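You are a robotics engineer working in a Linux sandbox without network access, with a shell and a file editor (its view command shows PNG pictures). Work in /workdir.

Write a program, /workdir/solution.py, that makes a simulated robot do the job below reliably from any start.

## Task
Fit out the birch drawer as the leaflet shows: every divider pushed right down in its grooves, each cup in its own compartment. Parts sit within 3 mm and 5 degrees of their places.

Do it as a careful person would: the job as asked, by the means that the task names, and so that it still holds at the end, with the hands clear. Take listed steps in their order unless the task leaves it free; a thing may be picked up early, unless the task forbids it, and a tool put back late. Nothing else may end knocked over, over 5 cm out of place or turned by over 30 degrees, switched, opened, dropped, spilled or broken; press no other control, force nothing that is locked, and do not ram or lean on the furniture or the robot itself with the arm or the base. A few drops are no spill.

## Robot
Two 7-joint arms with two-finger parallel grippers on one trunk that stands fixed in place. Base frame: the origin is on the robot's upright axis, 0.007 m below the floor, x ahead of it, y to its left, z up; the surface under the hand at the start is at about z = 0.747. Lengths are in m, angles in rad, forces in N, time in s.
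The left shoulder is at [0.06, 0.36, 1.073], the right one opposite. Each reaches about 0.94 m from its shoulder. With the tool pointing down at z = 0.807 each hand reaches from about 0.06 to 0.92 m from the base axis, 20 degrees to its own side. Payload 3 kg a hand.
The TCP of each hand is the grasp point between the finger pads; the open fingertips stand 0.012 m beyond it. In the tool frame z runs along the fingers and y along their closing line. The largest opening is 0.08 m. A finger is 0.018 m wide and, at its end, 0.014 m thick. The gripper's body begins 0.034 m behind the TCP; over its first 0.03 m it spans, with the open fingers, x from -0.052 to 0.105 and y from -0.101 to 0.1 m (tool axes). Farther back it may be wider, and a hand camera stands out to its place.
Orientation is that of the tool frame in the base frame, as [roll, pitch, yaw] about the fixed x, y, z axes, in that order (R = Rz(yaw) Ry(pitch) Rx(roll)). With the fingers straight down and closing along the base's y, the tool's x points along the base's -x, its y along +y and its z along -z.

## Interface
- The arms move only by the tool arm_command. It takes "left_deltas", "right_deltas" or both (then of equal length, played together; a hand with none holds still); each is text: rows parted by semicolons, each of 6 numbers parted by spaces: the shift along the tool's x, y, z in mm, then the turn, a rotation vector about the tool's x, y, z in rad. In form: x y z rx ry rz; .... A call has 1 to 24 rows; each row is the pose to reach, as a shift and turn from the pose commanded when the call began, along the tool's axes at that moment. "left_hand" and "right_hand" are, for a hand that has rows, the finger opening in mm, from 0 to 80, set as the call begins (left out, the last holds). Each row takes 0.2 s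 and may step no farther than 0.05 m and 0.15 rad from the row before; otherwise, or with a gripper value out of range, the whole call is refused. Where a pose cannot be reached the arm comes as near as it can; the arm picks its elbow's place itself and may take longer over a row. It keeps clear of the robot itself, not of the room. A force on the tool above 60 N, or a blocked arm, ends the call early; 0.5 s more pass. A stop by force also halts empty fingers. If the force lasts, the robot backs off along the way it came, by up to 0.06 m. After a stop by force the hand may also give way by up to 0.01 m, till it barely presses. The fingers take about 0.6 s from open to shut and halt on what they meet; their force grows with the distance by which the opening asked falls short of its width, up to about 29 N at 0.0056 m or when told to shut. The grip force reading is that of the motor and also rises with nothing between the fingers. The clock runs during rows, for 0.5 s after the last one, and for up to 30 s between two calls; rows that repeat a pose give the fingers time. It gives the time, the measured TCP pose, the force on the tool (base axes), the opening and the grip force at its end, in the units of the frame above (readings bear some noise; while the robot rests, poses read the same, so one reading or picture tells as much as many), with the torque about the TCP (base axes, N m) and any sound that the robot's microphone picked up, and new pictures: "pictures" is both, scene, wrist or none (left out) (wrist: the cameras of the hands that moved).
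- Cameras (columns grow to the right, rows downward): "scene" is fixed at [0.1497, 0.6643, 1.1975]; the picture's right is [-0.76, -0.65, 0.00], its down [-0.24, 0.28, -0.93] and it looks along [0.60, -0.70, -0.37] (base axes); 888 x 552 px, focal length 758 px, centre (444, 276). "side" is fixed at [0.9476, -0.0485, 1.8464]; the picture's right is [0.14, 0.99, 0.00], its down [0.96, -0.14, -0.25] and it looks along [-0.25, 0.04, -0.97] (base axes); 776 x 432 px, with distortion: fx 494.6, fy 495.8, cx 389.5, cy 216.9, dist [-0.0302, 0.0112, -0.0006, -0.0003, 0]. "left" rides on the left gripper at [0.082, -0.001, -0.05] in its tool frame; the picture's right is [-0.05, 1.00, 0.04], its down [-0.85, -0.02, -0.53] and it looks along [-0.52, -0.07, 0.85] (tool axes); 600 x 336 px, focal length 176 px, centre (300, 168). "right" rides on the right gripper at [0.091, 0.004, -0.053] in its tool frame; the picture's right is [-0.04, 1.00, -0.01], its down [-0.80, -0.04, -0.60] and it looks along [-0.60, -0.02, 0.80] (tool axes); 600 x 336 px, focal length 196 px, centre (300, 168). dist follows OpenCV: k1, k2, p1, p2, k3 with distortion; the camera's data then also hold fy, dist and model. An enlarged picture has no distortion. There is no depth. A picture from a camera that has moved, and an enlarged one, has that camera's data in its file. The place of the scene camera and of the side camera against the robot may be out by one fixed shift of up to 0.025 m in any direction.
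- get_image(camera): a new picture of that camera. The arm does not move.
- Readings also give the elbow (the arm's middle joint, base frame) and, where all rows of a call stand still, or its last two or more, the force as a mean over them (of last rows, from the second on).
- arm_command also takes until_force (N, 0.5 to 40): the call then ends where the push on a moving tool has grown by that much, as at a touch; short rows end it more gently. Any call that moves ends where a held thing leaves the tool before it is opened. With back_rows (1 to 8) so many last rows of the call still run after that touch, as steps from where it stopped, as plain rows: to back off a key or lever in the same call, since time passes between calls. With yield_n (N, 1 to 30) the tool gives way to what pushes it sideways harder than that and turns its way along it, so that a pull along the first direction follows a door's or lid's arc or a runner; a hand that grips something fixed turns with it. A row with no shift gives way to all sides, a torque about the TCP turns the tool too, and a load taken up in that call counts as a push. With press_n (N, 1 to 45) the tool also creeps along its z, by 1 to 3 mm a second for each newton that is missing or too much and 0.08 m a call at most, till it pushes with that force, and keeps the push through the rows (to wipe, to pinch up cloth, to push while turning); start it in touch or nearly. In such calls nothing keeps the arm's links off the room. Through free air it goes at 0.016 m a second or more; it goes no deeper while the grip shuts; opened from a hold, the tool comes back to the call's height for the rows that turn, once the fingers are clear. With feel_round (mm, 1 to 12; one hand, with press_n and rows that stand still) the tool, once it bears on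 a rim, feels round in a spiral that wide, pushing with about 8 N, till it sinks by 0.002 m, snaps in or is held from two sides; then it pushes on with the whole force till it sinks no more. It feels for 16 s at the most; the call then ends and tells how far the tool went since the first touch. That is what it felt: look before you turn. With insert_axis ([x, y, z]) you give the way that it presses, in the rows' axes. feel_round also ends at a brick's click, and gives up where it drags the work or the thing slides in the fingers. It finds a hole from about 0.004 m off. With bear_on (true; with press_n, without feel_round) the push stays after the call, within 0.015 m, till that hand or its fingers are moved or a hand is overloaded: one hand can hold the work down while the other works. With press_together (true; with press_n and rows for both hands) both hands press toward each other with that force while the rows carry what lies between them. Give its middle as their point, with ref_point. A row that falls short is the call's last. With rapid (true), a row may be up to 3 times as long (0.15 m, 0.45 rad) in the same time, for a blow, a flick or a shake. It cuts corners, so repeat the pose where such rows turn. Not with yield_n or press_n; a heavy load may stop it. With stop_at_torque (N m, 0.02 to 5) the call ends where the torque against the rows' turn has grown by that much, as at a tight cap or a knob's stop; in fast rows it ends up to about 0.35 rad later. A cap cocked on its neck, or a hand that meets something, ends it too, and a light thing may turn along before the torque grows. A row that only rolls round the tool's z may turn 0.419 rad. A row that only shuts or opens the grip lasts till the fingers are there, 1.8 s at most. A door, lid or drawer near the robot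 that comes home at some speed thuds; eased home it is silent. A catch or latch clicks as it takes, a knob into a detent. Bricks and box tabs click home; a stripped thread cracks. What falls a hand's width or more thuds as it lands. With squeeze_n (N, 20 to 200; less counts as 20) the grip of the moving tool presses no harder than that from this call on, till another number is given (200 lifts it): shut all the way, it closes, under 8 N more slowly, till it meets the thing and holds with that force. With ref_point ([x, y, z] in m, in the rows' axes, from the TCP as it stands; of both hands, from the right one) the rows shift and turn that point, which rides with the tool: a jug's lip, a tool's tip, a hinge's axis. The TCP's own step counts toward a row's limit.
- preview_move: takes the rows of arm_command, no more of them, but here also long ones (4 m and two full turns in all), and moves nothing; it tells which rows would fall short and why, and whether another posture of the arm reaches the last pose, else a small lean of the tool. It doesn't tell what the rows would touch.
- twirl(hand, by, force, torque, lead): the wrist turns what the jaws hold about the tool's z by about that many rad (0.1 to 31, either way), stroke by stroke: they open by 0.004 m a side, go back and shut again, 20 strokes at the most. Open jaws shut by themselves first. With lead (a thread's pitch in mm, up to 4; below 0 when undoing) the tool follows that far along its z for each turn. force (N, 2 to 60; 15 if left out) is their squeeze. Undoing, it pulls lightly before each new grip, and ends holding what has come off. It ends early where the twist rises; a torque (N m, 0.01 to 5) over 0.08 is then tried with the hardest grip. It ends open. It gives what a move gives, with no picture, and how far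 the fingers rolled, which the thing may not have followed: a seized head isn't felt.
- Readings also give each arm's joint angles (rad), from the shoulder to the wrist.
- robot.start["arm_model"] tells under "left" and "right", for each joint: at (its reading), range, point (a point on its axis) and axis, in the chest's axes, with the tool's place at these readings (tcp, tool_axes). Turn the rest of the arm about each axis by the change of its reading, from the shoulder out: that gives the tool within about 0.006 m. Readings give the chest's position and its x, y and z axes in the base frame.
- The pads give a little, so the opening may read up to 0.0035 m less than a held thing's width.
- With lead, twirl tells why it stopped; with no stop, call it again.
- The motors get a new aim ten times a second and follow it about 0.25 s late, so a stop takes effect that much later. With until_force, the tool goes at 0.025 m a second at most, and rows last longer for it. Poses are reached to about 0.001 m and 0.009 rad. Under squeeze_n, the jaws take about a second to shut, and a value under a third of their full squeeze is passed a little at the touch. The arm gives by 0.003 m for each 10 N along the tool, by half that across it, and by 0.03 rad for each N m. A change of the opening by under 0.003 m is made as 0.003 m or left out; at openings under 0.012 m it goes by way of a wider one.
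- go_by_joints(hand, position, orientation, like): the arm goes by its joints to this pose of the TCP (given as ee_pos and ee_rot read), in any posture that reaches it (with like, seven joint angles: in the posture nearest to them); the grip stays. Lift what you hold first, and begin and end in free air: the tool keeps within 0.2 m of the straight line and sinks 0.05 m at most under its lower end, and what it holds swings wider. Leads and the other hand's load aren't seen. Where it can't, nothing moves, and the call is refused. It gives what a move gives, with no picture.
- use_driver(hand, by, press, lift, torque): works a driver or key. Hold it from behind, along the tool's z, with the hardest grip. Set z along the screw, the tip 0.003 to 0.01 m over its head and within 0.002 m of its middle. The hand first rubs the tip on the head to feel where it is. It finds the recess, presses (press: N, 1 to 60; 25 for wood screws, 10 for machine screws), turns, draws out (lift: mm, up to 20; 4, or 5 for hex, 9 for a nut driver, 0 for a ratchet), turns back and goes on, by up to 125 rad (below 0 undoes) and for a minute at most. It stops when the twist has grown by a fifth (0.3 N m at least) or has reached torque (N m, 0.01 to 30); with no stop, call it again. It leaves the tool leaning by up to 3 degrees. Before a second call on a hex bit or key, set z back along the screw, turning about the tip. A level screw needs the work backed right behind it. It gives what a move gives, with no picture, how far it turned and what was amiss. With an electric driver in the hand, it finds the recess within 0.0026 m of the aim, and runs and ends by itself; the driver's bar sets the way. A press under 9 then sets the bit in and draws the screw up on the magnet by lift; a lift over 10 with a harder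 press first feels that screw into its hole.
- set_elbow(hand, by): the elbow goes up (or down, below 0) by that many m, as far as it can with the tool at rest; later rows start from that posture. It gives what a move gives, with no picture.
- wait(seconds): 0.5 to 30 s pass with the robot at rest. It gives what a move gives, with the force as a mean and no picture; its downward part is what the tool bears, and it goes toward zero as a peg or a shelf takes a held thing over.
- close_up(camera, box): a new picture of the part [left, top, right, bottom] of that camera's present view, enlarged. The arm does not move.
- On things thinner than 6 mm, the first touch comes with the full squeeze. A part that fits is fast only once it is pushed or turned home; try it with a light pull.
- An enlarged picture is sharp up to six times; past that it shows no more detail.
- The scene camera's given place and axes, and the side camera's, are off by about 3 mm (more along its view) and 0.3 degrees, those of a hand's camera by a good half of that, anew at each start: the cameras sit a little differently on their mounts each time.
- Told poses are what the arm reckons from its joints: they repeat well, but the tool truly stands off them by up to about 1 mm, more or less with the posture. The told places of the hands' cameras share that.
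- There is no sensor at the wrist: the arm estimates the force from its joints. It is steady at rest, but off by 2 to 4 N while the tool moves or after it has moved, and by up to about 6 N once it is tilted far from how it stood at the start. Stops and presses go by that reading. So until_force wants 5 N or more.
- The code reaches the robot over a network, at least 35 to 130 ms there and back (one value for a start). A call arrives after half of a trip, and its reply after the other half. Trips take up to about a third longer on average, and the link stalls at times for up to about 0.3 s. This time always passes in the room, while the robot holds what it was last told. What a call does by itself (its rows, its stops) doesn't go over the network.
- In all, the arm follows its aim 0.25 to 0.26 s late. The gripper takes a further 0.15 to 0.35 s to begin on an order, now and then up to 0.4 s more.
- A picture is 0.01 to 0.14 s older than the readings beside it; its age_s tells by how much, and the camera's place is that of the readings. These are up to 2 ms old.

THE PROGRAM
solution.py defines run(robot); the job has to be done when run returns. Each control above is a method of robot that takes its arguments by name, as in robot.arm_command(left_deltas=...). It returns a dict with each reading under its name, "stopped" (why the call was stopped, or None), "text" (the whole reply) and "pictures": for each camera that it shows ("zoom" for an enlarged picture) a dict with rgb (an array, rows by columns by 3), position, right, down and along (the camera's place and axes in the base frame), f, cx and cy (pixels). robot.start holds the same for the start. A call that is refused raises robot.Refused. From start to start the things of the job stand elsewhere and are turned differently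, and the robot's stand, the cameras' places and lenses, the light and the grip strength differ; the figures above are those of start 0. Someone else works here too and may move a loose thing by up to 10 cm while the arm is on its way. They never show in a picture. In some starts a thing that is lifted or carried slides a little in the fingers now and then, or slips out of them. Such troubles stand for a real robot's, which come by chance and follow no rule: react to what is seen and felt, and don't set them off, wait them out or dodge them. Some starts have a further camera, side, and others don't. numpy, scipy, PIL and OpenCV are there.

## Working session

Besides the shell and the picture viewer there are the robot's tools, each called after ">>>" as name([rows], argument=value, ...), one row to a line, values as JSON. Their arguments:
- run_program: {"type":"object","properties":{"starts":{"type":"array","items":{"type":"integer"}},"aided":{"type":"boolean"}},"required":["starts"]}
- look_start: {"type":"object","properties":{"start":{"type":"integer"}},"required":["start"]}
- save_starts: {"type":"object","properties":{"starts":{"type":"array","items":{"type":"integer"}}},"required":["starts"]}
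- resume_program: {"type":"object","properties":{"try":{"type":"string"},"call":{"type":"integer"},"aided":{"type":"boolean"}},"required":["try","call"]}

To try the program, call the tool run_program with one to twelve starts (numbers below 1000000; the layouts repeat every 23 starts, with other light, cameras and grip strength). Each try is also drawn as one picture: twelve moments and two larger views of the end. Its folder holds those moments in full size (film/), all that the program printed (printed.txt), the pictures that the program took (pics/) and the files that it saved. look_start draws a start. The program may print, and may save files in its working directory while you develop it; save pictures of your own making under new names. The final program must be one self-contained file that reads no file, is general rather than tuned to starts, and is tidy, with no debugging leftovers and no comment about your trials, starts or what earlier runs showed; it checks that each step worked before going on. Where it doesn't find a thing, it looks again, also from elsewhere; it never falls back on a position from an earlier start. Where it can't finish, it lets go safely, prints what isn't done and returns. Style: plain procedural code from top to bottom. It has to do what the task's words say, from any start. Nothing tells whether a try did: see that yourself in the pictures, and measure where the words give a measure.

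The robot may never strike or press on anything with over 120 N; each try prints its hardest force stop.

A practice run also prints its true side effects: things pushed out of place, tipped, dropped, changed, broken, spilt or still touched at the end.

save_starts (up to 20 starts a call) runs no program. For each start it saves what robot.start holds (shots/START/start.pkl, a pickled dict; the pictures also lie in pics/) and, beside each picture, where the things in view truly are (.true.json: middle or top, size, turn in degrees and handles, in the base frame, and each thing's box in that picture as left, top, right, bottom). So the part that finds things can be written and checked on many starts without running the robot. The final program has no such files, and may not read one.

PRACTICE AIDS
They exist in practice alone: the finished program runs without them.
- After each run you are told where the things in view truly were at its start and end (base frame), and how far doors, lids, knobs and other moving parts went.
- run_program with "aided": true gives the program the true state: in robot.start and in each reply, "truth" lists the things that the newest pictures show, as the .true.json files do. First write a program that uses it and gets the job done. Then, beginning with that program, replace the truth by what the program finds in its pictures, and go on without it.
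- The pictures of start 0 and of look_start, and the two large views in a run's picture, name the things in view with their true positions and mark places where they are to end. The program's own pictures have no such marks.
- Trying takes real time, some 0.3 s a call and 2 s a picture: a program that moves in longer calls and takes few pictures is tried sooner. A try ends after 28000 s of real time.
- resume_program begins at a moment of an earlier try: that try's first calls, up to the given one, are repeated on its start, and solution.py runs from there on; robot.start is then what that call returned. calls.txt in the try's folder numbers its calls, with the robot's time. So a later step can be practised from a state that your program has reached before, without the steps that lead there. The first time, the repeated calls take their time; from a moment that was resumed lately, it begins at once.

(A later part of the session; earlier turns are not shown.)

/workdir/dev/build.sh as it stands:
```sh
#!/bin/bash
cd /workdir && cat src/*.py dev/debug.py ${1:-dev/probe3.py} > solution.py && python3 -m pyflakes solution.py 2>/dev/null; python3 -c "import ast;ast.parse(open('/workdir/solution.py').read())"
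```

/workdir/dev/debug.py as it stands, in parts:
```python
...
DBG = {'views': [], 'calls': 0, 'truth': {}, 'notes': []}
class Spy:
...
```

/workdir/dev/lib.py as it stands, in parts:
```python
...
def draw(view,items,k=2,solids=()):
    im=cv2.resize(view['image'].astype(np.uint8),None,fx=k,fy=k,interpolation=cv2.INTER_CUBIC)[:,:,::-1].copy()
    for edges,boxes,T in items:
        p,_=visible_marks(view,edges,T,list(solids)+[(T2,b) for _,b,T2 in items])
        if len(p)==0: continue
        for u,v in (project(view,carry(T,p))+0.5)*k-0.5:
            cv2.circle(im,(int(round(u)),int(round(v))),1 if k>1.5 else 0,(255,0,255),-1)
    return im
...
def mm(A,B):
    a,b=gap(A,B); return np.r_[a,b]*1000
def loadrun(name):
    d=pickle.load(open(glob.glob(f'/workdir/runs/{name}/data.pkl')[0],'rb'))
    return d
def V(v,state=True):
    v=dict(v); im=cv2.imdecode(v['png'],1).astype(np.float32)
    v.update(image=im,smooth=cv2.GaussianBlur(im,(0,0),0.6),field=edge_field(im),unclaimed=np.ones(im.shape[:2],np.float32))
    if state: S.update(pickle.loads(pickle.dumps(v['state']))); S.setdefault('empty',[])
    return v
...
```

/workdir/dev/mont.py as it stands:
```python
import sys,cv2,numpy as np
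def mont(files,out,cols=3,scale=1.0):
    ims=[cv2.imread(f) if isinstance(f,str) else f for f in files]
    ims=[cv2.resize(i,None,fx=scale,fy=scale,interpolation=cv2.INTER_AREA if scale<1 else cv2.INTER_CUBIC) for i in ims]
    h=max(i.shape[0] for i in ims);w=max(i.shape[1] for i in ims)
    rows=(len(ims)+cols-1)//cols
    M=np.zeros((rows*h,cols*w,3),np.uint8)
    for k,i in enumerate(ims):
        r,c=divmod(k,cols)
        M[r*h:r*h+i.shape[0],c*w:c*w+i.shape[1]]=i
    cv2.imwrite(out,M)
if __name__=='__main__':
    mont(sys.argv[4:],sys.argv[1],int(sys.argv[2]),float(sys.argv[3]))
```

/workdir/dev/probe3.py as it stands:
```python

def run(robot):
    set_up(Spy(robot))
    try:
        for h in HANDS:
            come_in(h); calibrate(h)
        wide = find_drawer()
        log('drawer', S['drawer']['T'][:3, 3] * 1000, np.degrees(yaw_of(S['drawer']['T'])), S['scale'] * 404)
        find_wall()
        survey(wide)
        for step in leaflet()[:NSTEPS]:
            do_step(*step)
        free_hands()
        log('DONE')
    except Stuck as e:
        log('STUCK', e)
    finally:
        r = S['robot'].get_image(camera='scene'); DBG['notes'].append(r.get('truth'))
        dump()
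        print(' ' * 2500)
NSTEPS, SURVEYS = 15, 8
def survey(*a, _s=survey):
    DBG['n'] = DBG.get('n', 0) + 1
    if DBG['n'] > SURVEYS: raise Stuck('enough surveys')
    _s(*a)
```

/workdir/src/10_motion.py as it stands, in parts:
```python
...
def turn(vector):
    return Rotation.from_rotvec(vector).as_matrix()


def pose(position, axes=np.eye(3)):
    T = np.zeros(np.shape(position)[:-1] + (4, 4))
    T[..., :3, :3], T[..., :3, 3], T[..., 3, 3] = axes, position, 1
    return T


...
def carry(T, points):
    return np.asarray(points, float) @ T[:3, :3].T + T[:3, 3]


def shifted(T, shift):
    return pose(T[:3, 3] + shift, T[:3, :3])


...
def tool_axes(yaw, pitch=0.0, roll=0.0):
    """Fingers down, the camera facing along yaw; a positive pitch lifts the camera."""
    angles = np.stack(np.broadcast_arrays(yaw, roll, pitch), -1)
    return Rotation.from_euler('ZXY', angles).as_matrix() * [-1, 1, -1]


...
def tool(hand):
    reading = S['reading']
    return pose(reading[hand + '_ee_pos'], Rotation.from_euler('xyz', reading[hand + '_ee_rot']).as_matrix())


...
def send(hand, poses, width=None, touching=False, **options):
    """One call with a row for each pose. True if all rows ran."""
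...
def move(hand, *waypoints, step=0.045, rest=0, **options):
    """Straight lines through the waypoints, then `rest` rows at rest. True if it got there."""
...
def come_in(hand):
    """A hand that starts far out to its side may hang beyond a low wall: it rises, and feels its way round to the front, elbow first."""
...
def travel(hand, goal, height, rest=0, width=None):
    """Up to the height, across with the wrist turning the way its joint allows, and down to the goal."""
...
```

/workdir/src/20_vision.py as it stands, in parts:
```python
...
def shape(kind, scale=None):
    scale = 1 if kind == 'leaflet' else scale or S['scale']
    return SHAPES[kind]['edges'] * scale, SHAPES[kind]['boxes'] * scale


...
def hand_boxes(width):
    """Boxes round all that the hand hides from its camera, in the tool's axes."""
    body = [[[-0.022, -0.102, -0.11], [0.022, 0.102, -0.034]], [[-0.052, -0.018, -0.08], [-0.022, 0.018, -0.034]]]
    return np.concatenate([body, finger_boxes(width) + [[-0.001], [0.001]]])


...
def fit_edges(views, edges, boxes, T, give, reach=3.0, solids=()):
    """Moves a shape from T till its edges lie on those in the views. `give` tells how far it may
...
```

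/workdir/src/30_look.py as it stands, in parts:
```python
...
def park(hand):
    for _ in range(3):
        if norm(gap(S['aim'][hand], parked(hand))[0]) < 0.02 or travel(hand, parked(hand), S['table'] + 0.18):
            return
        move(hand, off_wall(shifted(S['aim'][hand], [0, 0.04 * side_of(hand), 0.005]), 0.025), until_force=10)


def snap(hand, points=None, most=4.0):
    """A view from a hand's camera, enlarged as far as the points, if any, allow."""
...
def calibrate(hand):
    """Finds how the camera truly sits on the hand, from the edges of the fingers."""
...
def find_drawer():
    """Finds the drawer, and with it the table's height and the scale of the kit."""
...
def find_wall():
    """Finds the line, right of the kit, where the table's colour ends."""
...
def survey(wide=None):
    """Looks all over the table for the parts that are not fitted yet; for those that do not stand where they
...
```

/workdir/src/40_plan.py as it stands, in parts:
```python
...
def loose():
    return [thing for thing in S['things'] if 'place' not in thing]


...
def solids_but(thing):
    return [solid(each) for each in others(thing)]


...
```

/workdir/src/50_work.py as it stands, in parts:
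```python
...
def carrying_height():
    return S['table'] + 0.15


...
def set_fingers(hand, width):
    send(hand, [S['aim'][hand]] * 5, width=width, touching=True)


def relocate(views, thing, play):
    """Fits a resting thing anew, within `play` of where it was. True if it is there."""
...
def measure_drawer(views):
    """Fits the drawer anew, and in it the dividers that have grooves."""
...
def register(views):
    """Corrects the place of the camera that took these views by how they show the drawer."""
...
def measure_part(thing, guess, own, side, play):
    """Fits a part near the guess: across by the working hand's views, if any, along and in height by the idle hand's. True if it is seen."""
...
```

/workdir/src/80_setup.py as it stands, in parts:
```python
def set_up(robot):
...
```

View /workdir/dev/m.png

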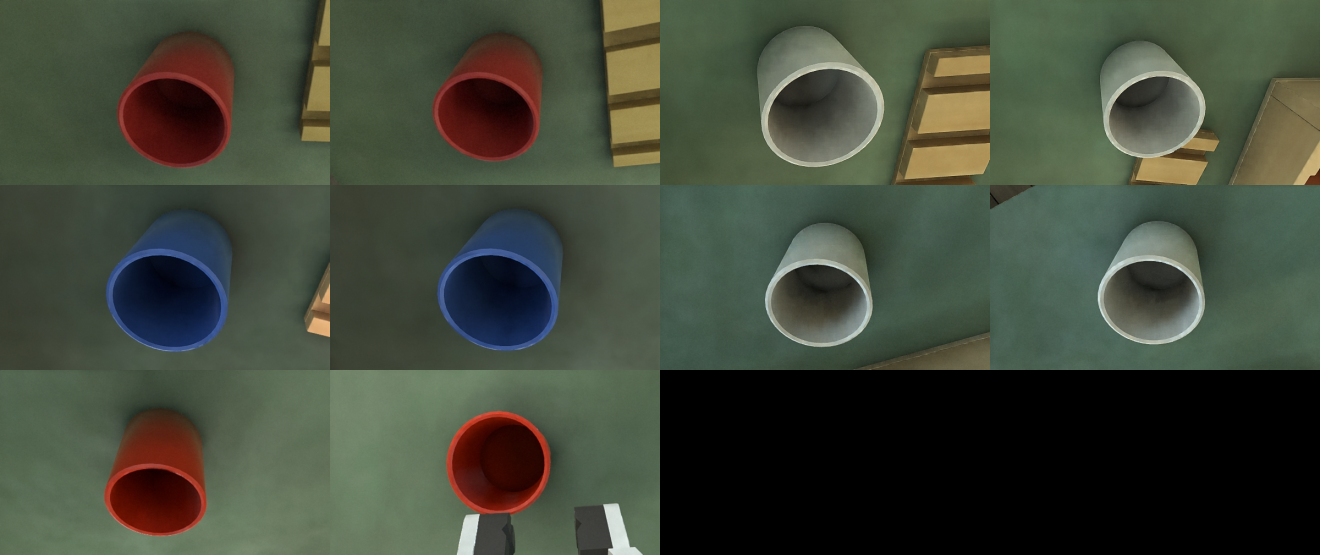

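```bash
cd /workdir && cat > solution.py <<'E'
def run(robot):
    print(robot.start['text'])
    robot.get_image(camera='right')
    robot.close_up(camera='left', box=[200, 100, 400, 212])
E
```

```text
(no output)
```

>>> resume_program(try="057_start20", call=456)

```text
start 20: the program ran to its end; ended at 897 s after 2 calls; force stops 1, the hardest at 60 N; side effects: org red is still touched; picture: runs/058_start20/film.png
truly, at the start (base frame, m): birch drawer middle [0.661, -0.077, 0.776], turned -93.0 degrees; long drawer rail middle [0.864, -0.059, 0.774], turned 83.0 degrees; grooved divider middle [0.721, 0.389, 0.774], turned 173.0 degrees; grooved divider middle [0.715, 0.342, 0.774], turned 173.0 degrees; grooved divider middle [0.709, 0.296, 0.774], turned 173.0 degrees; grooved divider middle [0.696, 0.25, 0.774], turned 172.0 degrees; short divider middle [0.553, -0.346, 0.774], turned -96.0 degrees; short divider middle [0.597, -0.35, 0.774], turned -96.0 degrees; short divider middle [0.641, -0.355, 0.774], turned -96.0 degrees; short divider middle [0.685, -0.359, 0.774], turned -96.0 degrees; short divider middle [0.729, -0.363, 0.774], turned -96.0 degrees; short divider middle [0.771, -0.374, 0.774], turned -96.0 degrees; short divider middle [0.819, -0.358, 0.774], turned -96.0 degrees; white organizer cup middle [0.564, -0.442, 0.777], turned -123.0 degrees; blue organizer cup middle [0.706, -0.463, 0.777], turned -76.0 degrees; red organizer cup middle [0.924, -0.465, 0.777], turned -56.0 degrees
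truly, at the end (base frame, m): birch drawer middle [0.661, -0.075, 0.776], turned -93.0 degrees; long drawer rail middle [0.711, -0.078, 0.774], turned 88.0 degrees; grooved divider middle [0.616, -0.197, 0.774], turned 177.0 degrees; grooved divider middle [0.619, -0.115, 0.774], turned 177.0 degrees; grooved divider middle [0.623, -0.033, 0.774], turned 177.0 degrees; grooved divider middle [0.627, 0.049, 0.774], turned 177.0 degrees; short divider middle [0.758, 0.044, 0.774], turned 178.0 degrees; short divider middle [0.753, -0.039, 0.774], turned 178.0 degrees; short divider middle [0.75, -0.12, 0.774], turned 178.0 degrees; short divider middle [0.628, 0.091, 0.774], turned -92.0 degrees; short divider middle [0.667, 0.007, 0.774], turned -93.0 degrees; short divider middle [0.576, -0.154, 0.774], turned -92.0 degrees; short divider middle [0.613, -0.238, 0.774], turned -93.0 degrees; white organizer cup middle [0.758, 0.085, 0.783], turned -100.0 degrees; blue organizer cup middle [0.755, 0.004, 0.783], turned -81.0 degrees; red organizer cup middle [0.754, -0.084, 0.783], turned 18.0 degrees
time_s: 896.5
left_ee_pos: [0.5588, 0.04, 0.9547]
left_ee_rot: [-3.136, 0.394, 2.62]
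left_force: [0.0, 1.4, 0.3]
left_mean force: [-0.01, 1.37, 0.2]
left_torque: [0.02, 0.24, -0.11]
left_grip_width: 0.0801
left_grip_force: 0.1
left_joint angles: [0.555, 0.175, 0.012, 2.325, -0.059, 0.25, 0.099]
left_elbow: [0.1752, 0.2878, 1.3701]
right_ee_pos: [0.7399, -0.0523, 0.8133]
right_ee_rot: [-3.119, -0.006, -2.66]
right_force: [1.1, -1.7, -0.2]
right_mean force: [0.97, -1.8, -0.01]
right_torque: [0.11, -0.04, 0.31]
right_grip_width: 0.0157
right_grip_force: 0.2
right_joint angles: [0.335, 0.955, 0.131, 1.276, -0.162, 0.925, 0.028]
right_elbow: [0.345, -0.249, 1.1889]
right joints allow a turn about the tool's z of: [0.349, -4.014]
chest position: [-0.0, 0.0001, 1.0729]
chest axes: [[1.0, 0.0, 0.0001], [0.0, 1.0, 0.0], [-0.0001, 0.0, 1.0]]
stops so far: 1, the hardest at 60 N
```

```bash
cd /workdir; ls runs/058_start20/pics | tail -6; python3 dev/mont.py dev/m.png 2 1.1 $(ls runs/058_start20/pics/*.png | tail -2) runs/057_start20/pics/{501_right,508_right}.png
```

```text
507_right.json
507_right.png
508_zoom.json
508_zoom.png
```

View /workdir/dev/m.png

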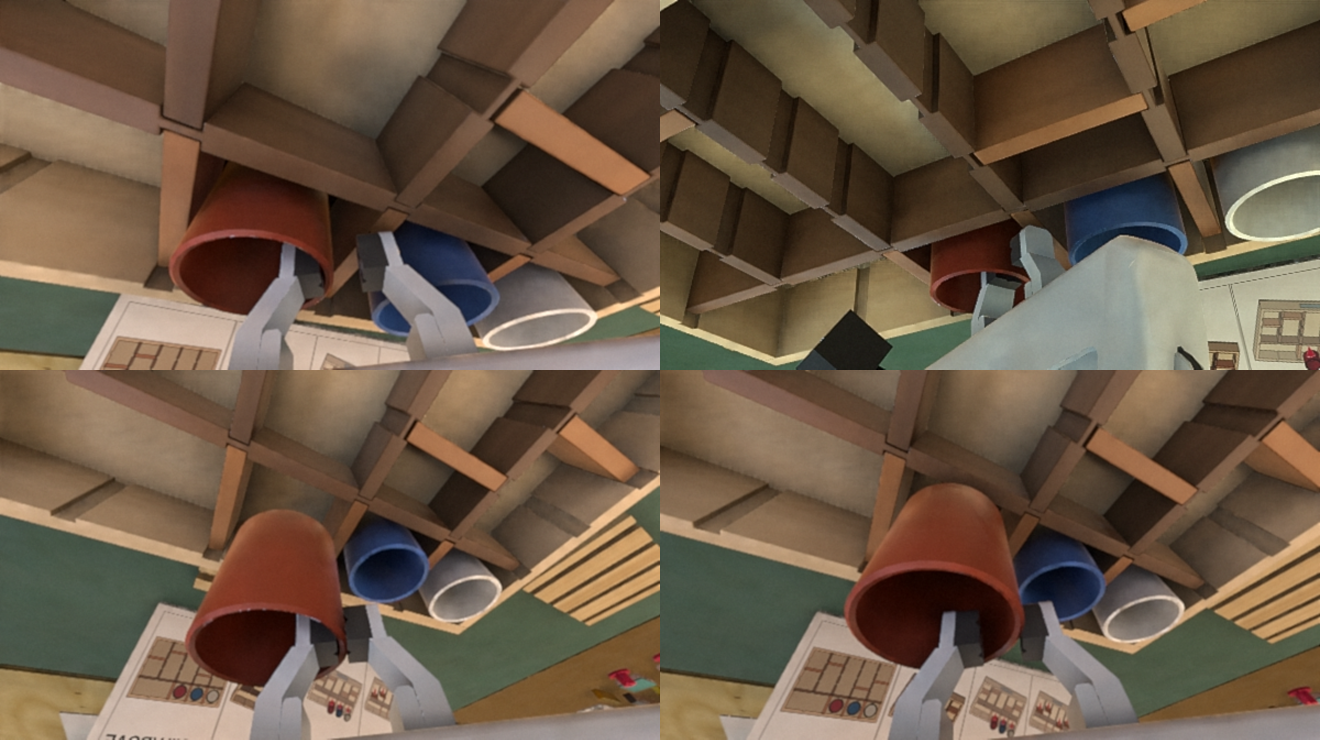

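```bash
cd /workdir && cat > solution.py <<'E'
import numpy as np
def run(robot):
    def go(rows, name, **k):
        r = robot.arm_command(right_deltas=rows, pictures='wrist', **k)
        c = [t for t in r['truth'] if 'red org' in t['name']]
        print(name, r['right_ee_pos'], r['right_force'], r['right_grip_width'], c and (c[0]['centre'], c[0].get('tilt')), c and round(1000*np.hypot(*(np.array(c[0]['centre'])-r['right_ee_pos'])[:2]),1))
    go('0 1 0 0 0 0; 0 2 0 0 0 0; 0 4 0 0 0 0; 0 6 0 0 0 0', 'outward 6')
    go('0 -1 0 0 0 0; 0 -2 0 0 0 0', 'inward 2')
    go('0 0 0 0 0 0;' * 4 + '0 0 0 0 0 0', 'shut', right_hand=0)
    go('0 0 0 0 0 0;' * 4 + '0 0 0 0 0 0', 'open', right_hand=16)
    go('0 -0.4 1 0 0 0; 0 -0.8 2 0 0 0; 0 -1.2 3 0 0 0; 0 -1.6 4 0 0 0', 'diag')
    go('0 -1 0 0 0 0; 0 -2 0 0 0 0', 'inward 2')
    go('0 0 -4 0 0 0; 0 0 -8 0 0 0', 'up 8')
    go('0 0 4 0 0 0', 'down 4')
    go('0 -2 0 0 0 0; 0 -4 0 0 0 0', 'inward 4')
    go('0 -2 0 0 0 0; 0 -4 0 0 0 0', 'inward 4')
    go('0 0 -10 0 0 0; 0 0 -20 0 0 0', 'up 20')
E
```

```text
(no output)
```

>>> resume_program(try="057_start20", call=456, aided=true)

```text
start 20: the program ran to its end; ended at 911 s after 11 calls; force stops 0; side effects: the hand isn't clear of org red; picture: runs/059_start20/film.png
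truly, at the start (base frame, m): birch drawer middle [0.661, -0.077, 0.776], turned -93.0 degrees; long drawer rail middle [0.864, -0.059, 0.774], turned 83.0 degrees; grooved divider middle [0.721, 0.389, 0.774], turned 173.0 degrees; grooved divider middle [0.715, 0.342, 0.774], turned 173.0 degrees; grooved divider middle [0.709, 0.296, 0.774], turned 173.0 degrees; grooved divider middle [0.696, 0.25, 0.774], turned 172.0 degrees; short divider middle [0.553, -0.346, 0.774], turned -96.0 degrees; short divider middle [0.597, -0.35, 0.774], turned -96.0 degrees; short divider middle [0.641, -0.355, 0.774], turned -96.0 degrees; short divider middle [0.685, -0.359, 0.774], turned -96.0 degrees; short divider middle [0.729, -0.363, 0.774], turned -96.0 degrees; short divider middle [0.771, -0.374, 0.774], turned -96.0 degrees; short divider middle [0.819, -0.358, 0.774], turned -96.0 degrees; white organizer cup middle [0.564, -0.442, 0.777], turned -123.0 degrees; blue organizer cup middle [0.706, -0.463, 0.777], turned -76.0 degrees; red organizer cup middle [0.924, -0.465, 0.777], turned -56.0 degrees
truly, at the end (base frame, m): birch drawer middle [0.661, -0.075, 0.776], turned -93.0 degrees; long drawer rail middle [0.711, -0.078, 0.774], turned 88.0 degrees; grooved divider middle [0.616, -0.197, 0.774], turned 177.0 degrees; grooved divider middle [0.619, -0.115, 0.774], turned 177.0 degrees; grooved divider middle [0.623, -0.033, 0.774], turned 177.0 degrees; grooved divider middle [0.627, 0.049, 0.774], turned 177.0 degrees; short divider middle [0.758, 0.044, 0.774], turned 178.0 degrees; short divider middle [0.754, -0.039, 0.774], turned 178.0 degrees; short divider middle [0.75, -0.121, 0.774], turned 178.0 degrees; short divider middle [0.628, 0.091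, 0.774], turned -92.0 degrees; short divider middle [0.667, 0.007, 0.774], turned -93.0 degrees; short divider middle [0.576, -0.154, 0.774], turned -92.0 degrees; short divider middle [0.613, -0.238, 0.774], turned -94.0 degrees; white organizer cup middle [0.758, 0.085, 0.783], turned -100.0 degrees; blue organizer cup middle [0.755, 0.004, 0.783], turned -81.0 degrees; red organizer cup middle [0.753, -0.081, 0.783], turned 17.0 degrees
outward 6 [0.7368, -0.0471, 0.8106] [0.4, 0.1, -3.1] 0.0157 ([0.751, -0.078, 0.783], 0) 34.0
inward 2 [0.7384, -0.0493, 0.811] [0.6, -0.7, -4.0] 0.0157 ([0.751, -0.078, 0.783], 0) 31.3
shut [0.7383, -0.0492, 0.8109] [0.5, -0.6, -4.1] 0.0038 ([0.751, -0.075, 0.783], 0) 28.8
open [0.7383, -0.0492, 0.8108] [0.5, -0.9, -4.3] 0.0157 ([0.752, -0.08, 0.783], 0) 33.7
diag [0.7385, -0.0495, 0.8106] [-0.1, 0.6, 1.8] 0.0161 ([0.752, -0.08, 0.783], 0) 33.4
inward 2 [0.7393, -0.05, 0.8108] [-1.5, 2.9, 2.1] 0.0161 ([0.752, -0.08, 0.783], 0) 32.6
up 8 [0.7394, -0.0523, 0.8148] [0.5, 0.4, -4.8] 0.0157 ([0.752, -0.08, 0.783], 0) 30.4
down 4 [0.7394, -0.0523, 0.8109] [0.5, 0.0, -5.7] 0.0157 ([0.752, -0.08, 0.783], 0) 30.4
inward 4 [0.741, -0.0557, 0.8108] [0.7, 0.6, -4.3] 0.0157 ([0.752, -0.08, 0.783], 0) 26.7
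inward 4 [0.7431, -0.0595, 0.811] [-0.5, 1.2, -3.8] 0.0161 ([0.753, -0.081, 0.783], 0) 23.7
up 20 [0.743, -0.0593, 0.8308] [1.1, 0.8, -5.3] 0.0157 ([0.753, -0.081, 0.783], 0) 23.9
```

```bash
cd /workdir; sed -n '/^def fit_cup/,/^def slid/p' src/50_work.py; for f in runs/0[45][0-9]_start*/printed.txt; do grep -A1 "^\[[0-9]*\]    drawer" $f | grep "relocate cup" | tr -d '[]' | awk -v f=$f '{d=sqrt($4*$4+$5*$5); print (d>1.2? f " " $1 " " d : "ok")}'; done | sort | uniq -c; grep -h -A9 "red cup direct" runs/055_start253/printed.txt
```

```text
def fit_cup(hand, thing, place):
    hover(hand, thing, place)
    goal = S['drawer']['T'] @ place @ inv(thing['held'])
    need(move(hand, shifted(goal, UP * 0.066), shifted(goal, UP * 0.005), step=0.005, until_force=8), 'the cup met something')
    move(hand, goal, step=0.001, until_force=6, touching=True)
    log('   cup', mm(goal, tool(hand)))
    thing['T'] = S['drawer']['T'] @ place
    let_go(hand, thing)
    lift(hand, 0.06)
    views = [snap(hand)]
    measure_drawer(views)
    need(relocate(views, thing, 0.006), 'the cup is not seen in its compartment')
    log('   cup off', (thing['T'] - S['drawer']['T'] @ place)[:2, 3] * 1000)
    if norm((thing['T'] - S['drawer']['T'] @ place)[:2, 3]) < 0.0018:
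        thing['place'] = place


def slid():
     57 ok
      1 runs/047_start190/printed.txt 619 1.4682
      1 runs/047_start192/printed.txt 553 3.17101
      1 runs/047_start193/printed.txt 583 2.07425
      1 runs/047_start193/printed.txt 598 2.26833
      1 runs/047_start193/printed.txt 613 1.92263
      1 runs/047_start194/printed.txt 597 1.6131
      1 runs/047_start194/printed.txt 614 1.97063
      1 runs/047_start195/printed.txt 657 1.23762
      1 runs/047_start195/printed.txt 708 1.8554
      1 runs/047_start195/printed.txt 728 2.08722
      1 runs/047_start195/printed.txt 745 3.02314
      1 runs/047_start195/printed.txt 762 2.27853
      1 runs/050_start233/printed.txt 334 1.62926
      1 runs/050_start233/printed.txt 461 2.08888
      1 runs/050_start234/printed.txt 672 2.23002
      1 runs/055_start254/printed.txt 508 3.86174
      1 runs/055_start255/printed.txt 412 1.54029
      1 runs/055_start256/printed.txt 458 1.60378
      1 runs/055_start257/printed.txt 449 2.10867
      1 runs/055_start259/printed.txt 648 4.21353
      1 runs/055_start259/printed.txt 665 2.1
      1 runs/055_start259/printed.txt 682 2.73585
      1 runs/055_start259/printed.txt 699 2.02608
      1 runs/055_start259/printed.txt 716 2.99681
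      1 runs/055_start259/printed.txt 733 1.80472
      1 runs/055_start260/printed.txt 427 3.0984
      1 runs/055_start261/printed.txt 1011 2.62057
      1 runs/055_start261/printed.txt 1028 1.90066
      1 runs/055_start261/printed.txt 1045 2.5242
      1 runs/055_start261/printed.txt 1062 2.31925
      1 runs/055_start261/printed.txt 1079 1.94445
      1 runs/055_start261/printed.txt 1096 1.59013
      1 runs/055_start261/printed.txt 957 1.37011
      1 runs/055_start261/printed.txt 975 2.08331
      1 runs/055_start261/printed.txt 994 2.58474
      1 runs/055_start263/printed.txt 513 3.05954
      1 runs/055_start263/printed.txt 548 1.94859
      1 runs/055_start263/printed.txt 563 1.82989
      1 runs/055_start264/printed.txt 835 1.5282
      1 runs/055_start264/printed.txt 852 5.33135
[778] red cup direct right cost 0.4 span 4 [ 0.   25.41 55.63] pitch -0.00 roll 0.00
[782]    relocate cup [ 0.06  0.49  0.   -0.   -0.    0.  ] 0.87
[784]    shut 0.0037 53.4
[789]    drawer [-0.05  0.1  -0.26  2.94 -0.42  0.38] 0.96
[790]    register [-0.07 -1.27  0.69 -0.48  3.85  3.71] 0.88
[790]    part [  0.3    3.07   0.01  24.89 -11.33   0.46] 0.64
[792]    cup [ 0.43 -0.71 -1.35  0.43 -0.6   0.85]
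[795]    drawer [ 0.12 -0.01  0.03  0.68 -1.36 -0.2 ] 0.92
[795]    relocate cup [ 0.28 -0.51  0.   -0.   -0.    0.  ] 0.96
[795]    cup off [0.29 0.44]
```

```bash
cd /workdir && for s in 259 261 264 254 263; do echo == $s; grep -E "cup direct|   cup |   part" runs/055_start$s/printed.txt | awk '/cup direct/{p=1} p' | tr -d '[]' | awk '/direct/{printf "\n%s %s %s at %s %s p %s |", $1,$2,$5,$10,$11,$14} /part/{printf " part %s %s %s r %s %s |", $3,$4,$5,$6,$7} /cup off/{printf " OFF %s %s", $4,$5} $2=="cup" && $3!="off"{printf " end %s %s %s r %s %s", $3,$4,$5,$6,$7}'; echo; done
```

```text
== 259

584 white left at -26.63 7.14 p -0.00 | part -2.12 -0.99 0.62 r -8.12 18.99 | end -0.09 -0.29 -0.69 r -2.51 -2.89 OFF -0.2 0.06
603 blue right at 0. 27.57 p -0.00 | part -0.9 2.17 0.72 r 16.58 5.09 | end -0.07 -0.32 -1.23 r 0.81 2.25 OFF -0.18 1.18
633 red right at -7.14 26.63 p -0.00 | part -0.9 -1.07 0.37 r 13.5 32.57 | end -0.64 0.24 -1.13 r -0.82 1.57 OFF -0.16 3.83
650 red right at -7.14 26.63 p -0.00 | part -1.4 0.26 -0.38 r 21.74 36.19 | end -0.3 -0.3 -1.3 r -2.11 3.37 OFF 0.55 2.17
667 red right at -7.14 26.63 p -0.00 | part -0.85 -0.72 0.42 r 8.88 21.85 | end -0.01 0.15 -0.95 r 1.74 1.18 OFF -0.28 3.09
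684 red right at -7.14 26.63 p -0.00 | part -1.18 0.14 0.27 r 21.39 27.89 | end 0.3 0.05 -1.25 r 4.21 2.58 OFF 0. 2.06
701 red right at -7.14 26.63 p -0.00 | part -0.71 -0.98 0.38 r -9.77 5.58 | end 0.02 0.24 -1.28 r 6.76 1.01 OFF -0.51 2.73
718 red right at -7.14 26.63 p -0.00 | part -1.27 0.16 0.1 r 24.38 28.97 | end -0.07 0.53 -0.86 r 3.62 0.68 OFF -0.24 2.24
735 red right at -7.14 26.63 p -0.00 | part -0.07 1.32 0.31 r 42.11 16.49 | end -0.11 -0.24 -1.66 r 0.07 -0.27 OFF -0.32 0.67
== 261

935 white left at -20.64 -20.64 p -0.00 | part -1.48 -1.14 -0.02 r -14.5 4.79 | end 0.25 -0.5 -1.01 r -2.77 0.74 OFF -0.29 -1.3
959 blue right at 0. 29.2 p -0.30 | part -0.16 2.02 -0.72 r 41.49 20.69 | end -0.27 -0.22 -1.42 r 4.92 6.91 OFF -0.49 1.84
976 blue left at -28.2 -7.56 p -0.00 | part -4.14 -0.64 1.28 r -18.97 29.56 | end -0.42 0.08 -2.02 r 0.44 -5.82 OFF 2.44 0.82
996 blue left at -28.2 -7.56 p -0.00 | part -4.31 -0.58 1.13 r -20.16 29.26 | end -1.04 0.02 -2.26 r -5.21 -3.28 OFF 2.39 1.36
1013 blue left at -28.2 -7.56 p -0.00 | part -3.28 -0.01 1.19 r -8.04 21.09 | end -0.46 0.24 -1.5 r 1.06 -3.3 OFF 1.78 0.3
1030 blue left at -28.2 -7.56 p -0.00 | part -4.4 -0.23 1.23 r -14.79 31.83 | end -0.46 -0.01 -2.13 r 1.55 -5.23 OFF 2.25 1.27
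1047 blue left at -28.2 -7.56 p -0.00 | part -4.16 -0.44 0.74 r -18.2 28.72 | end -0.81 -0.26 -1.95 r 1.01 -6.18 OFF 2.36 0.39
1064 blue left at -28.2 -7.56 p -0.00 | part -4.05 -0.08 0.67 r -10.84 27.86 | end -0.69 -0.39 -2.22 r -2.26 -1.66 OFF 1.88 0.67
1081 blue left at -28.2 -7.56 p -0.00 | part -3.96 -0.79 1.38 r -21.18 27.4 | end -0.5 0.23 -2.18 r 5.69 -3.95 OFF 1.48 0.81
1098 red right at 0. 29.2 p -0.00 | part 0.86 1.07 1.22 r 0.92 18.32 | end -0.28 0.58 -1.62 r 3.18 3.26 OFF -0.42 0.32
== 264

786 white left at -7.55 -28.19 p -0.00 | part 0.19 -2.07 0.59 r -13.92 -8.48 | end 0.11 0.43 -0.76 r 0.86 -1.61 OFF 0.04 0.02
818 blue left at -29.18 0. p -0.00 | part -3.26 0.11 0.53 r -16.09 27.3 | end -0.24 0. -1.72 r 0.32 -3.07 OFF 1.83 0.56
837 blue left at -29.18 0. p -0.00 | part -2.21 -0.21 0.31 r -13.69 20.69 | end -0.5 0.11 -1.14 r -1.45 1.02 OFF 2.95 4.35
854 blue left at -28.19 7.55 p -0.00 | part -1.84 -0.23 -0.21 r -8.56 11.49 | end -0.24 0.03 -0.88 r -2.5 2.23 OFF -0.53 0.23
869 red right at -0. -29.18 p -0.20 | part 1.7 -3.2 -0.98 r -30.61 -22.56 | end 0.23 0.3 -0.51 r 1.68 -3.7 OFF -0.84 -0.08
== 254

471 white left at 25.57 -14.76 p -0.00 | part 1.91 -1.25 0.41 r -17.09 -8.74 | end -0.59 -0.51 -0.85 r 2.23 -5.04 OFF 0.9 -0.75
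491 blue right at -7.64 -28.52 p -0.20 | part 0.48 -2.56 0.35 r -17.66 3.67 | end -1.22 0.37 -0.78 r -0.06 -1.86 OFF 1.63 3.7
510 blue right at -14.76 25.57 p -0.20 | part 1.08 1.86 1.51 r 6.13 -4.32 | end -0.41 -0.41 -1.7 r -2.08 -4.61 OFF 0.87 -0.18
525 red right at -7.64 -28.52 p -0.00 | part 1.15 -2.73 1.01 r -18.2 -27.99 | end 0.19 -0. -1.98 r -6.19 -7.83 OFF -1.06 0.17
== 263

480 white left at 7.14 -26.66 p -0.00 | part 0.46 -1.06 -0.64 r -4. -12.44 | end -0.59 -0.27 -0.23 r -5.86 -1.77 OFF 0.08 -0.48
497 blue right at 0. 27.6 p -0.00 | part -3.55 0.24 -1.77 r 21.79 7.26 | end 0.35 -0.65 -0.62 r 1.05 3.32 OFF -2.39 1.63
514 blue left at -19.51 19.51 p -0.00 | part -2.18 0.93 1.76 r -1.34 22.39 | end -0.33 0.35 -0.79 r -5.3 -2.93 OFF -0.07 0.64
531 red right at 7.14 26.66 p 0.00 | part 2.63 2.69 1.35 r 14.03 -42.37 | end -0.99 -0.43 -3.07 r -2.71 0.76 OFF -0.77 -1.75
549 red right at 7.14 26.66 p 0.00 | part 2.82 2.03 1.32 r 8.26 -44.22 | end -0. -0.14 -2.55 r -0.71 -5.33 OFF -1.13 -1.3
```

```bash
cd /workdir && cat dev/lib.py; sed -n '/^def measure_part/,/^def hover/p' src/50_work.py
```

```text
import glob,pickle,sys,time
sys.path.insert(0,'/workdir/dev')
from mont import mont
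for f in sorted(glob.glob('/workdir/src/*.py')): exec(compile(open(f).read(),f,'exec'))
np.set_printoptions(precision=4,suppress=True,linewidth=160)
def mkview(p):
    im=p['rgb'].astype(np.float32)
    return dict(image=im,smooth=cv2.GaussianBlur(im,(0,0),0.6),eye=eye_of(p),f=p['f'],centre=np.array([p['cx'],p['cy']]),tool=p['tool'],blinds=[(p['tool'],hand_boxes(p['width']))],hand=p['hand'],tag=p.get('tag'),width=p['width'])
def sets():
    for f in sorted(glob.glob('/workdir/runs/00[67]_start*/data.pkl')):
        d=pickle.load(open(f,'rb')); d['views']=[mkview(p) for p in d['pics']]; d['name']=f.split('/')[-2]; yield d
def draw(view,items,k=2,solids=()):
    im=cv2.resize(view['image'].astype(np.uint8),None,fx=k,fy=k,interpolation=cv2.INTER_CUBIC)[:,:,::-1].copy()
    for edges,boxes,T in items:
        p,_=visible_marks(view,edges,T,list(solids)+[(T2,b) for _,b,T2 in items])
        if len(p)==0: continue
        for u,v in (project(view,carry(T,p))+0.5)*k-0.5:
            cv2.circle(im,(int(round(u)),int(round(v))),1 if k>1.5 else 0,(255,0,255),-1)
    return im
def item(kind,T,s): return SHAPES[kind]['edges']*s,SHAPES[kind]['boxes']*s,T
def top_outline(kind,s):
    e=SHAPES[kind]['edges']; return e[(e[:,:,2]>e[:,:,2].max()-1e-6).all(1)]*s
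def log(*a): print(*a)
def mm(A,B):
    a,b=gap(A,B); return np.r_[a,b]*1000
def loadrun(name):
    d=pickle.load(open(glob.glob(f'/workdir/runs/{name}/data.pkl')[0],'rb'))
    return d
def V(v,state=True):
    v=dict(v); im=cv2.imdecode(v['png'],1).astype(np.float32)
    v.update(image=im,smooth=cv2.GaussianBlur(im,(0,0),0.6),field=edge_field(im),unclaimed=np.ones(im.shape[:2],np.float32))
    if state: S.update(pickle.loads(pickle.dumps(v['state']))); S.setdefault('empty',[])
    return v
def bgr(v): return cv2.imdecode(v['png'],1)[:,:,::-1].copy()
def at_call(d,*calls): return [v for c in calls for v in d['views'] if v['call']==c]
def measure_part(thing, guess, own, side, play):
    """Fits a part near the guess: across by the working hand's views, if any, along and in height by the idle hand's. True if it is seen."""
    edges, boxes = shape(thing['kind'])
    solids = solids_but(thing)
    turns = np.arange(-round(play / 0.001), round(play / 0.001) + 1) * 0.001 / edges[..., 0].max()
    middle = pose(UP * 0.03)
    T = max((best_shift(side, edges, boxes, guess @ pose(UP * 0.03, turn([0, angle, 0])) @ inv(middle),
                        lattice([play, 0, play], 0.0006), solids) for angle in turns), key=lambda trial: trial[0])[1]
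    if thing['kind'] == 'cup':
        T, _, share = fit_edges(own + side, edges, boxes, T, [0.003, 0.003, 0.003, 0.05, 0.05, 0, 0], reach=5.0, solids=solids)
    else:
        T = fit_edges(own, edges, boxes, T, [0, 0.0004, 0, 0.002, 0, 0.004, 0], solids=solids)[0]
        T, _, share = fit_edges(side, edges, boxes, T, [0.002, 0, 0.002, 0, 0.02, 0, 0], solids=solids)
        if len(side) > 1:
            T = best_shift(side[:1], edges, boxes, T, lattice([0.003, 0, 0], 0.0001), solids)[1]
    log('   part', mm(thing['T'], T), '%.2f' % share)
    if share > 0.4:
        thing['T'] = T
    return share > 0.4


def measure_held(hand, thing, own):
    """Finds how a thing sits in the fingers."""
    need(holds(hand, thing['span']), 'the part slipped out')
    T = own[0]['tool'] if own else tool(hand)
    thing['T'] = T @ thing['held']
    side = side_views(hand, thing)
    need(any(measure_part(thing, thing['T'], own, side, play) for play in (0.007, 0.02)), 'the part is not seen in the fingers')
    thing['held'] = inv(T) @ thing['T']


def hover(hand, thing, place):
```

```bash
cd /workdir && cat > dev/c1.py <<'E'
exec(open('/workdir/dev/lib.py').read())
d=loadrun('055_start261')
vs=[v for v in d['views'] if 976<v['call']<996]
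print([(v['call'],v['by'],v['hand']) for v in vs])
own=V(vs[1]); side=V(vs[2])
th=[t for t in S['things'] if 'held' in t][0]
side['blinds'].append((own['tool'],hand_boxes(own['width'])))
register([side])
T0=th['T'].copy()
measure_part(th,th['T'],[own],[side],0.007)
e,b=shape('cup')
ims=[draw(v,[(e,b,T)],k=2) for T in (T0,th['T']) for v in (own,side)]
mont(ims,'dev/m.png',2,0.65)
for v in (own,side):
    T,g,sh=fit_edges([v],e,b,T0,[0.003,0.003,0.003,0.05,0.05,0,0],reach=5.0,solids=solids_but(th)); print(mm(T0,T),g,sh)
T,g,sh=fit_edges([own,side],e,b,T0,[0.003,0.003,0.003,0.05,0.05,0,0.05],reach=5.0,solids=solids_but(th)); print(mm(T0,T),g,sh)
print([t for t in d['truth'] if 'cup' in t['name']][0], S['scale'])
E
python3 dev/c1.py
```

```text
[(981, 'take', 'left'), (988, 'hover', 'left'), (989, 'side_views', 'right'), (994, 'fit_cup', 'left')]
   register [ 0.3893 -0.3586 -1.0342 -1.9979 -1.2731  2.0297]
   part [ -4.1386  -0.6358   1.279  -18.9743  29.5588   0.2615] 0.71
[ -1.4903  -1.5399  -0.1651 -12.941   12.4981  -0.0264] 1.0 0.9431818181818182
[ -1.8332  -2.6365   0.0724 -55.2484   6.4968   0.4272] 1.0 0.5955056179775281
[ -2.4409  -0.8832   1.0691 -16.0686  17.5988  -0.0284] 0.9914057166728225 0.7640449438202247
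{'name': 'white organizer cup', 'centre': [0.942, -0.386, 0.774], 'size': [0.062, 0.06, 0.066], 'yaw': -118.0, 'tilt': 0, 'foot_top_z': [0.741, 0.807]} 1.0655617046688386
```

View /workdir/dev/m.png

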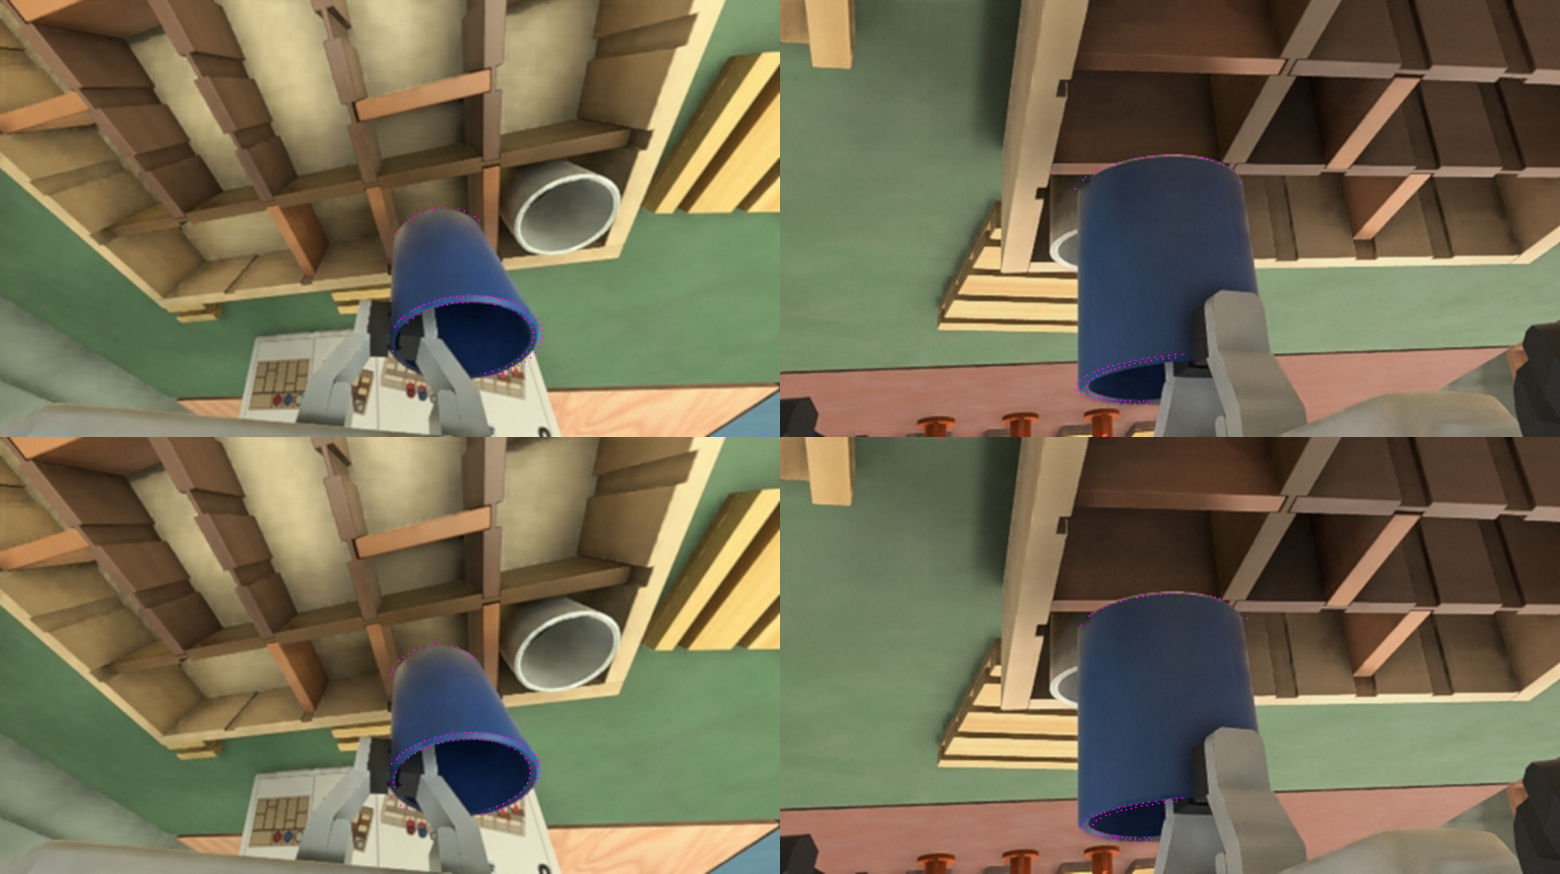

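```bash
cd /workdir && cat > dev/c2.py <<'E'
exec(open('/workdir/dev/lib.py').read())
def log(*a): pass
np.set_printoptions(precision=1)
d=loadrun(sys.argv[1]); vs=d['views']
for i,v in enumerate(vs):
    if v['by']!='fit_cup': continue
    own=V(vs[i-2]); side=V(vs[i-1])
    th=[t for t in S['things'] if 'held' in t][0]; k=[j for j,t in enumerate(S['things']) if t is th][0]
    h0=th['held']; e,b=shape('cup'); T=own['tool']
    guesses=[T @ pose(UP * depth, turn([0, swing, 0])) @ h0 for depth in (0, 0.004, 0.008) for swing in np.arange(-4, 5) / 12]
    Tn,_,sh=max((fit_edges([own],e,b,g,[0.003]*3+[0.05,0.05,0,0],reach=5.0) for g in guesses),key=lambda f:f[2])
    hn=inv(T)@Tn
    side['blinds'].append((own['tool'],hand_boxes(own['width']))); register([side]); measure_part(th,th['T'],[own],[side],0.007); ho=inv(T)@th['T']
    last=V(v); th=S['things'][k]; G=th['T'].copy(); place=inv(S['drawer']['T'])@G
    measure_drawer([last]); relocate([last],th,0.006); off=(th['T']-S['drawer']['T']@place)[:3,3]
    R=(G@inv(ho))[:3,:3]
    def pred(h,z): return (carry(G@inv(ho)@h,[0,0,z])-carry(G,[0,0,z]))
    print(sys.argv[1][-3:],v['call'],'%.2f'%sh,*['%.1f %.1f'%tuple(((off-p)@R*1000)[:2]) for p in (0,pred(hn,0),pred(hn,0.055),pred(h0,0.055))],sep=' | ')
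E
for s in 253 254 255 256 257 258 259 260 261 262 263 264; do python3 dev/c2.py 055_start$s > /tmp/c2_$s.txt & if (( s % 4 == 0 )); then wait; fi; done; wait; cat /tmp/c2_*.txt | tr -d '|' > /tmp/c2.all; python3 -c "
import numpy as np
a=np.loadtxt('/tmp/c2.all'); print(len(a)); print('mean',a[:,2:].mean(0).round(2)); print('sd',a[:,2:].std(0).round(2)); print('median',np.median(a[:,2:],0)); print(a[:,2].min())
for r in a[np.hypot(a[:,7],a[:,8])>1.3]: print(*r)"
```

```text
54
mean [ 0.93 -0.36  0.56  0.62  0.2   0.44  0.13 -0.3   0.16]
sd [0.05 1.02 1.36 0.63 1.   0.75 0.96 1.03 1.22]
median [ 0.94 -0.1   0.1   0.5   0.1   0.35  0.   -0.15  0.3 ]
0.76
253.0 777.0 0.9 0.4 -0.1 0.2 -1.3 1.3 -0.7 0.5 -1.2
254.0 508.0 0.83 -1.8 3.5 -0.6 3.0 -0.9 2.9 -3.0 2.2
254.0 540.0 0.9 1.0 0.3 0.3 -0.7 1.5 -0.5 0.9 -1.5
255.0 412.0 0.78 1.3 -0.8 1.5 -0.8 1.4 -0.8 -0.1 0.3
258.0 504.0 0.97 1.2 -0.6 1.6 0.2 1.7 -0.3 1.3 0.9
259.0 716.0 0.94 -1.1 2.6 1.0 0.5 0.3 1.3 -0.7 1.9
260.0 411.0 0.98 0.4 0.0 0.6 0.4 1.3 0.5 0.8 1.3
260.0 427.0 0.92 -2.3 2.1 1.1 0.8 -1.3 0.2 -2.3 0.9
261.0 957.0 0.98 -0.2 -1.3 0.1 -1.8 0.2 -1.6 0.4 -2.4
262.0 909.0 0.83 0.7 -0.2 0.5 -0.2 1.8 0.6 -1.3 0.9
263.0 548.0 0.93 1.4 -1.3 0.7 0.4 2.4 -0.1 1.6 0.7
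263.0 563.0 0.97 1.6 -0.7 0.5 0.6 2.3 0.1 1.6 0.9
264.0 852.0 0.97 0.2 5.2 0.3 4.4 0.5 5.0 0.8 4.2
```

```bash
cd /workdir && cat > dev/stick.py <<'E'

def run(robot):
    set_up(Spy(robot))
    import builtins
    try:
        for h in HANDS:
            come_in(h); calibrate(h)
        wide = find_drawer(); find_wall(); survey(wide)
        thing = min((t for t in loose() if t['kind'] == 'cup'), key=lambda t: t['T'][0, 3])
        DBG['views'].clear()
        hand = 'right'; spot = thing['T'][:3, 3].copy(); spot[2] = S['table']
        park('left')
        res = {}
        def grip(c, a):
            r = (CUP_RADIUS - CUP_WALL / 2) * S['scale']
            return pose(c + turn(UP * a) @ [0, r, (CUP_HEIGHT - 0.002) * S['scale']], tool_axes(a))
        travel(hand, shifted(grip(spot, 0), UP * 0.06), carrying_height(), width=0.022, rest=2)
        for n in range(150):
            variant = 'ABC'[n % 3]
            snap(hand); DBG['views'].clear()
            t = [t for t in DBG['last_truth'] if t['name'].startswith(thing['name'].split()[0] + ' org')][0]
            c = np.r_[t['centre'][:2], S['table']]
            if n:
                d = (c - spot) * 1000; up = t['foot_top_z'][0] - S['table']
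                res.setdefault('ABC'[(n - 1) % 3], []).append('%d%s' % (round(-d[1]), '^' * int(up > 0.005)))
                if up > 0.005:
                    move(hand, shifted(grip(spot, 0), -UP * 0.003), step=0.004, until_force=8)
                    move(hand, shifted(grip(spot, 0), [0, -0.003, -0.009]), step=0.001, until_force=8)
                    move(hand, shifted(grip(spot, 0), UP * 0.025), step=0.01, rest=1)
                    snap(hand)
                    t = [t for t in DBG['last_truth'] if t['name'].startswith(thing['name'].split()[0] + ' org')][0]
                    c = np.r_[t['centre'][:2], S['table']]
                    res['ABC'[(n - 1) % 3]][-1] += '(%d)' % round(1000 * (t['foot_top_z'][0] - S['table']))
                if t['tilt'] > 5: break
            g = grip(c, np.radians(0.5))
            move(hand, shifted(g, UP * 0.02), g, step=0.01, width=0.022, rest=1)
            send(hand, [S['aim'][hand]] * 5, width=0, touching=True, squeeze_n=20 if variant == 'C' else 200)
            g = grip(spot, 0)
            move(hand, shifted(S['aim'][hand], UP * 0.02), shifted(g, UP * 0.02), shifted(g, UP * 0.004), step=0.005, rest=8)
            move(hand, shifted(g, -UP * 0.002), step=0.001, until_force=6, touching=True)
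            if variant != 'A':
                move(hand, shifted(tool(hand), UP * 0.0005), rest=1, touching=True)
            set_fingers(hand, 0.016)
            move(hand, shifted(g, UP * 0.025), step=0.02, rest=2)
    except (Stuck, Setback) as e:
        print('STUCK', e)
    finally:
        open('res.txt', 'w').write('\n'.join(k + ' ' + ' '.join(v) for k, v in res.items()) + '\n')
        print(' ' * 2500)
E
bash dev/build.sh dev/stick.py
```

```text
(no output)
```

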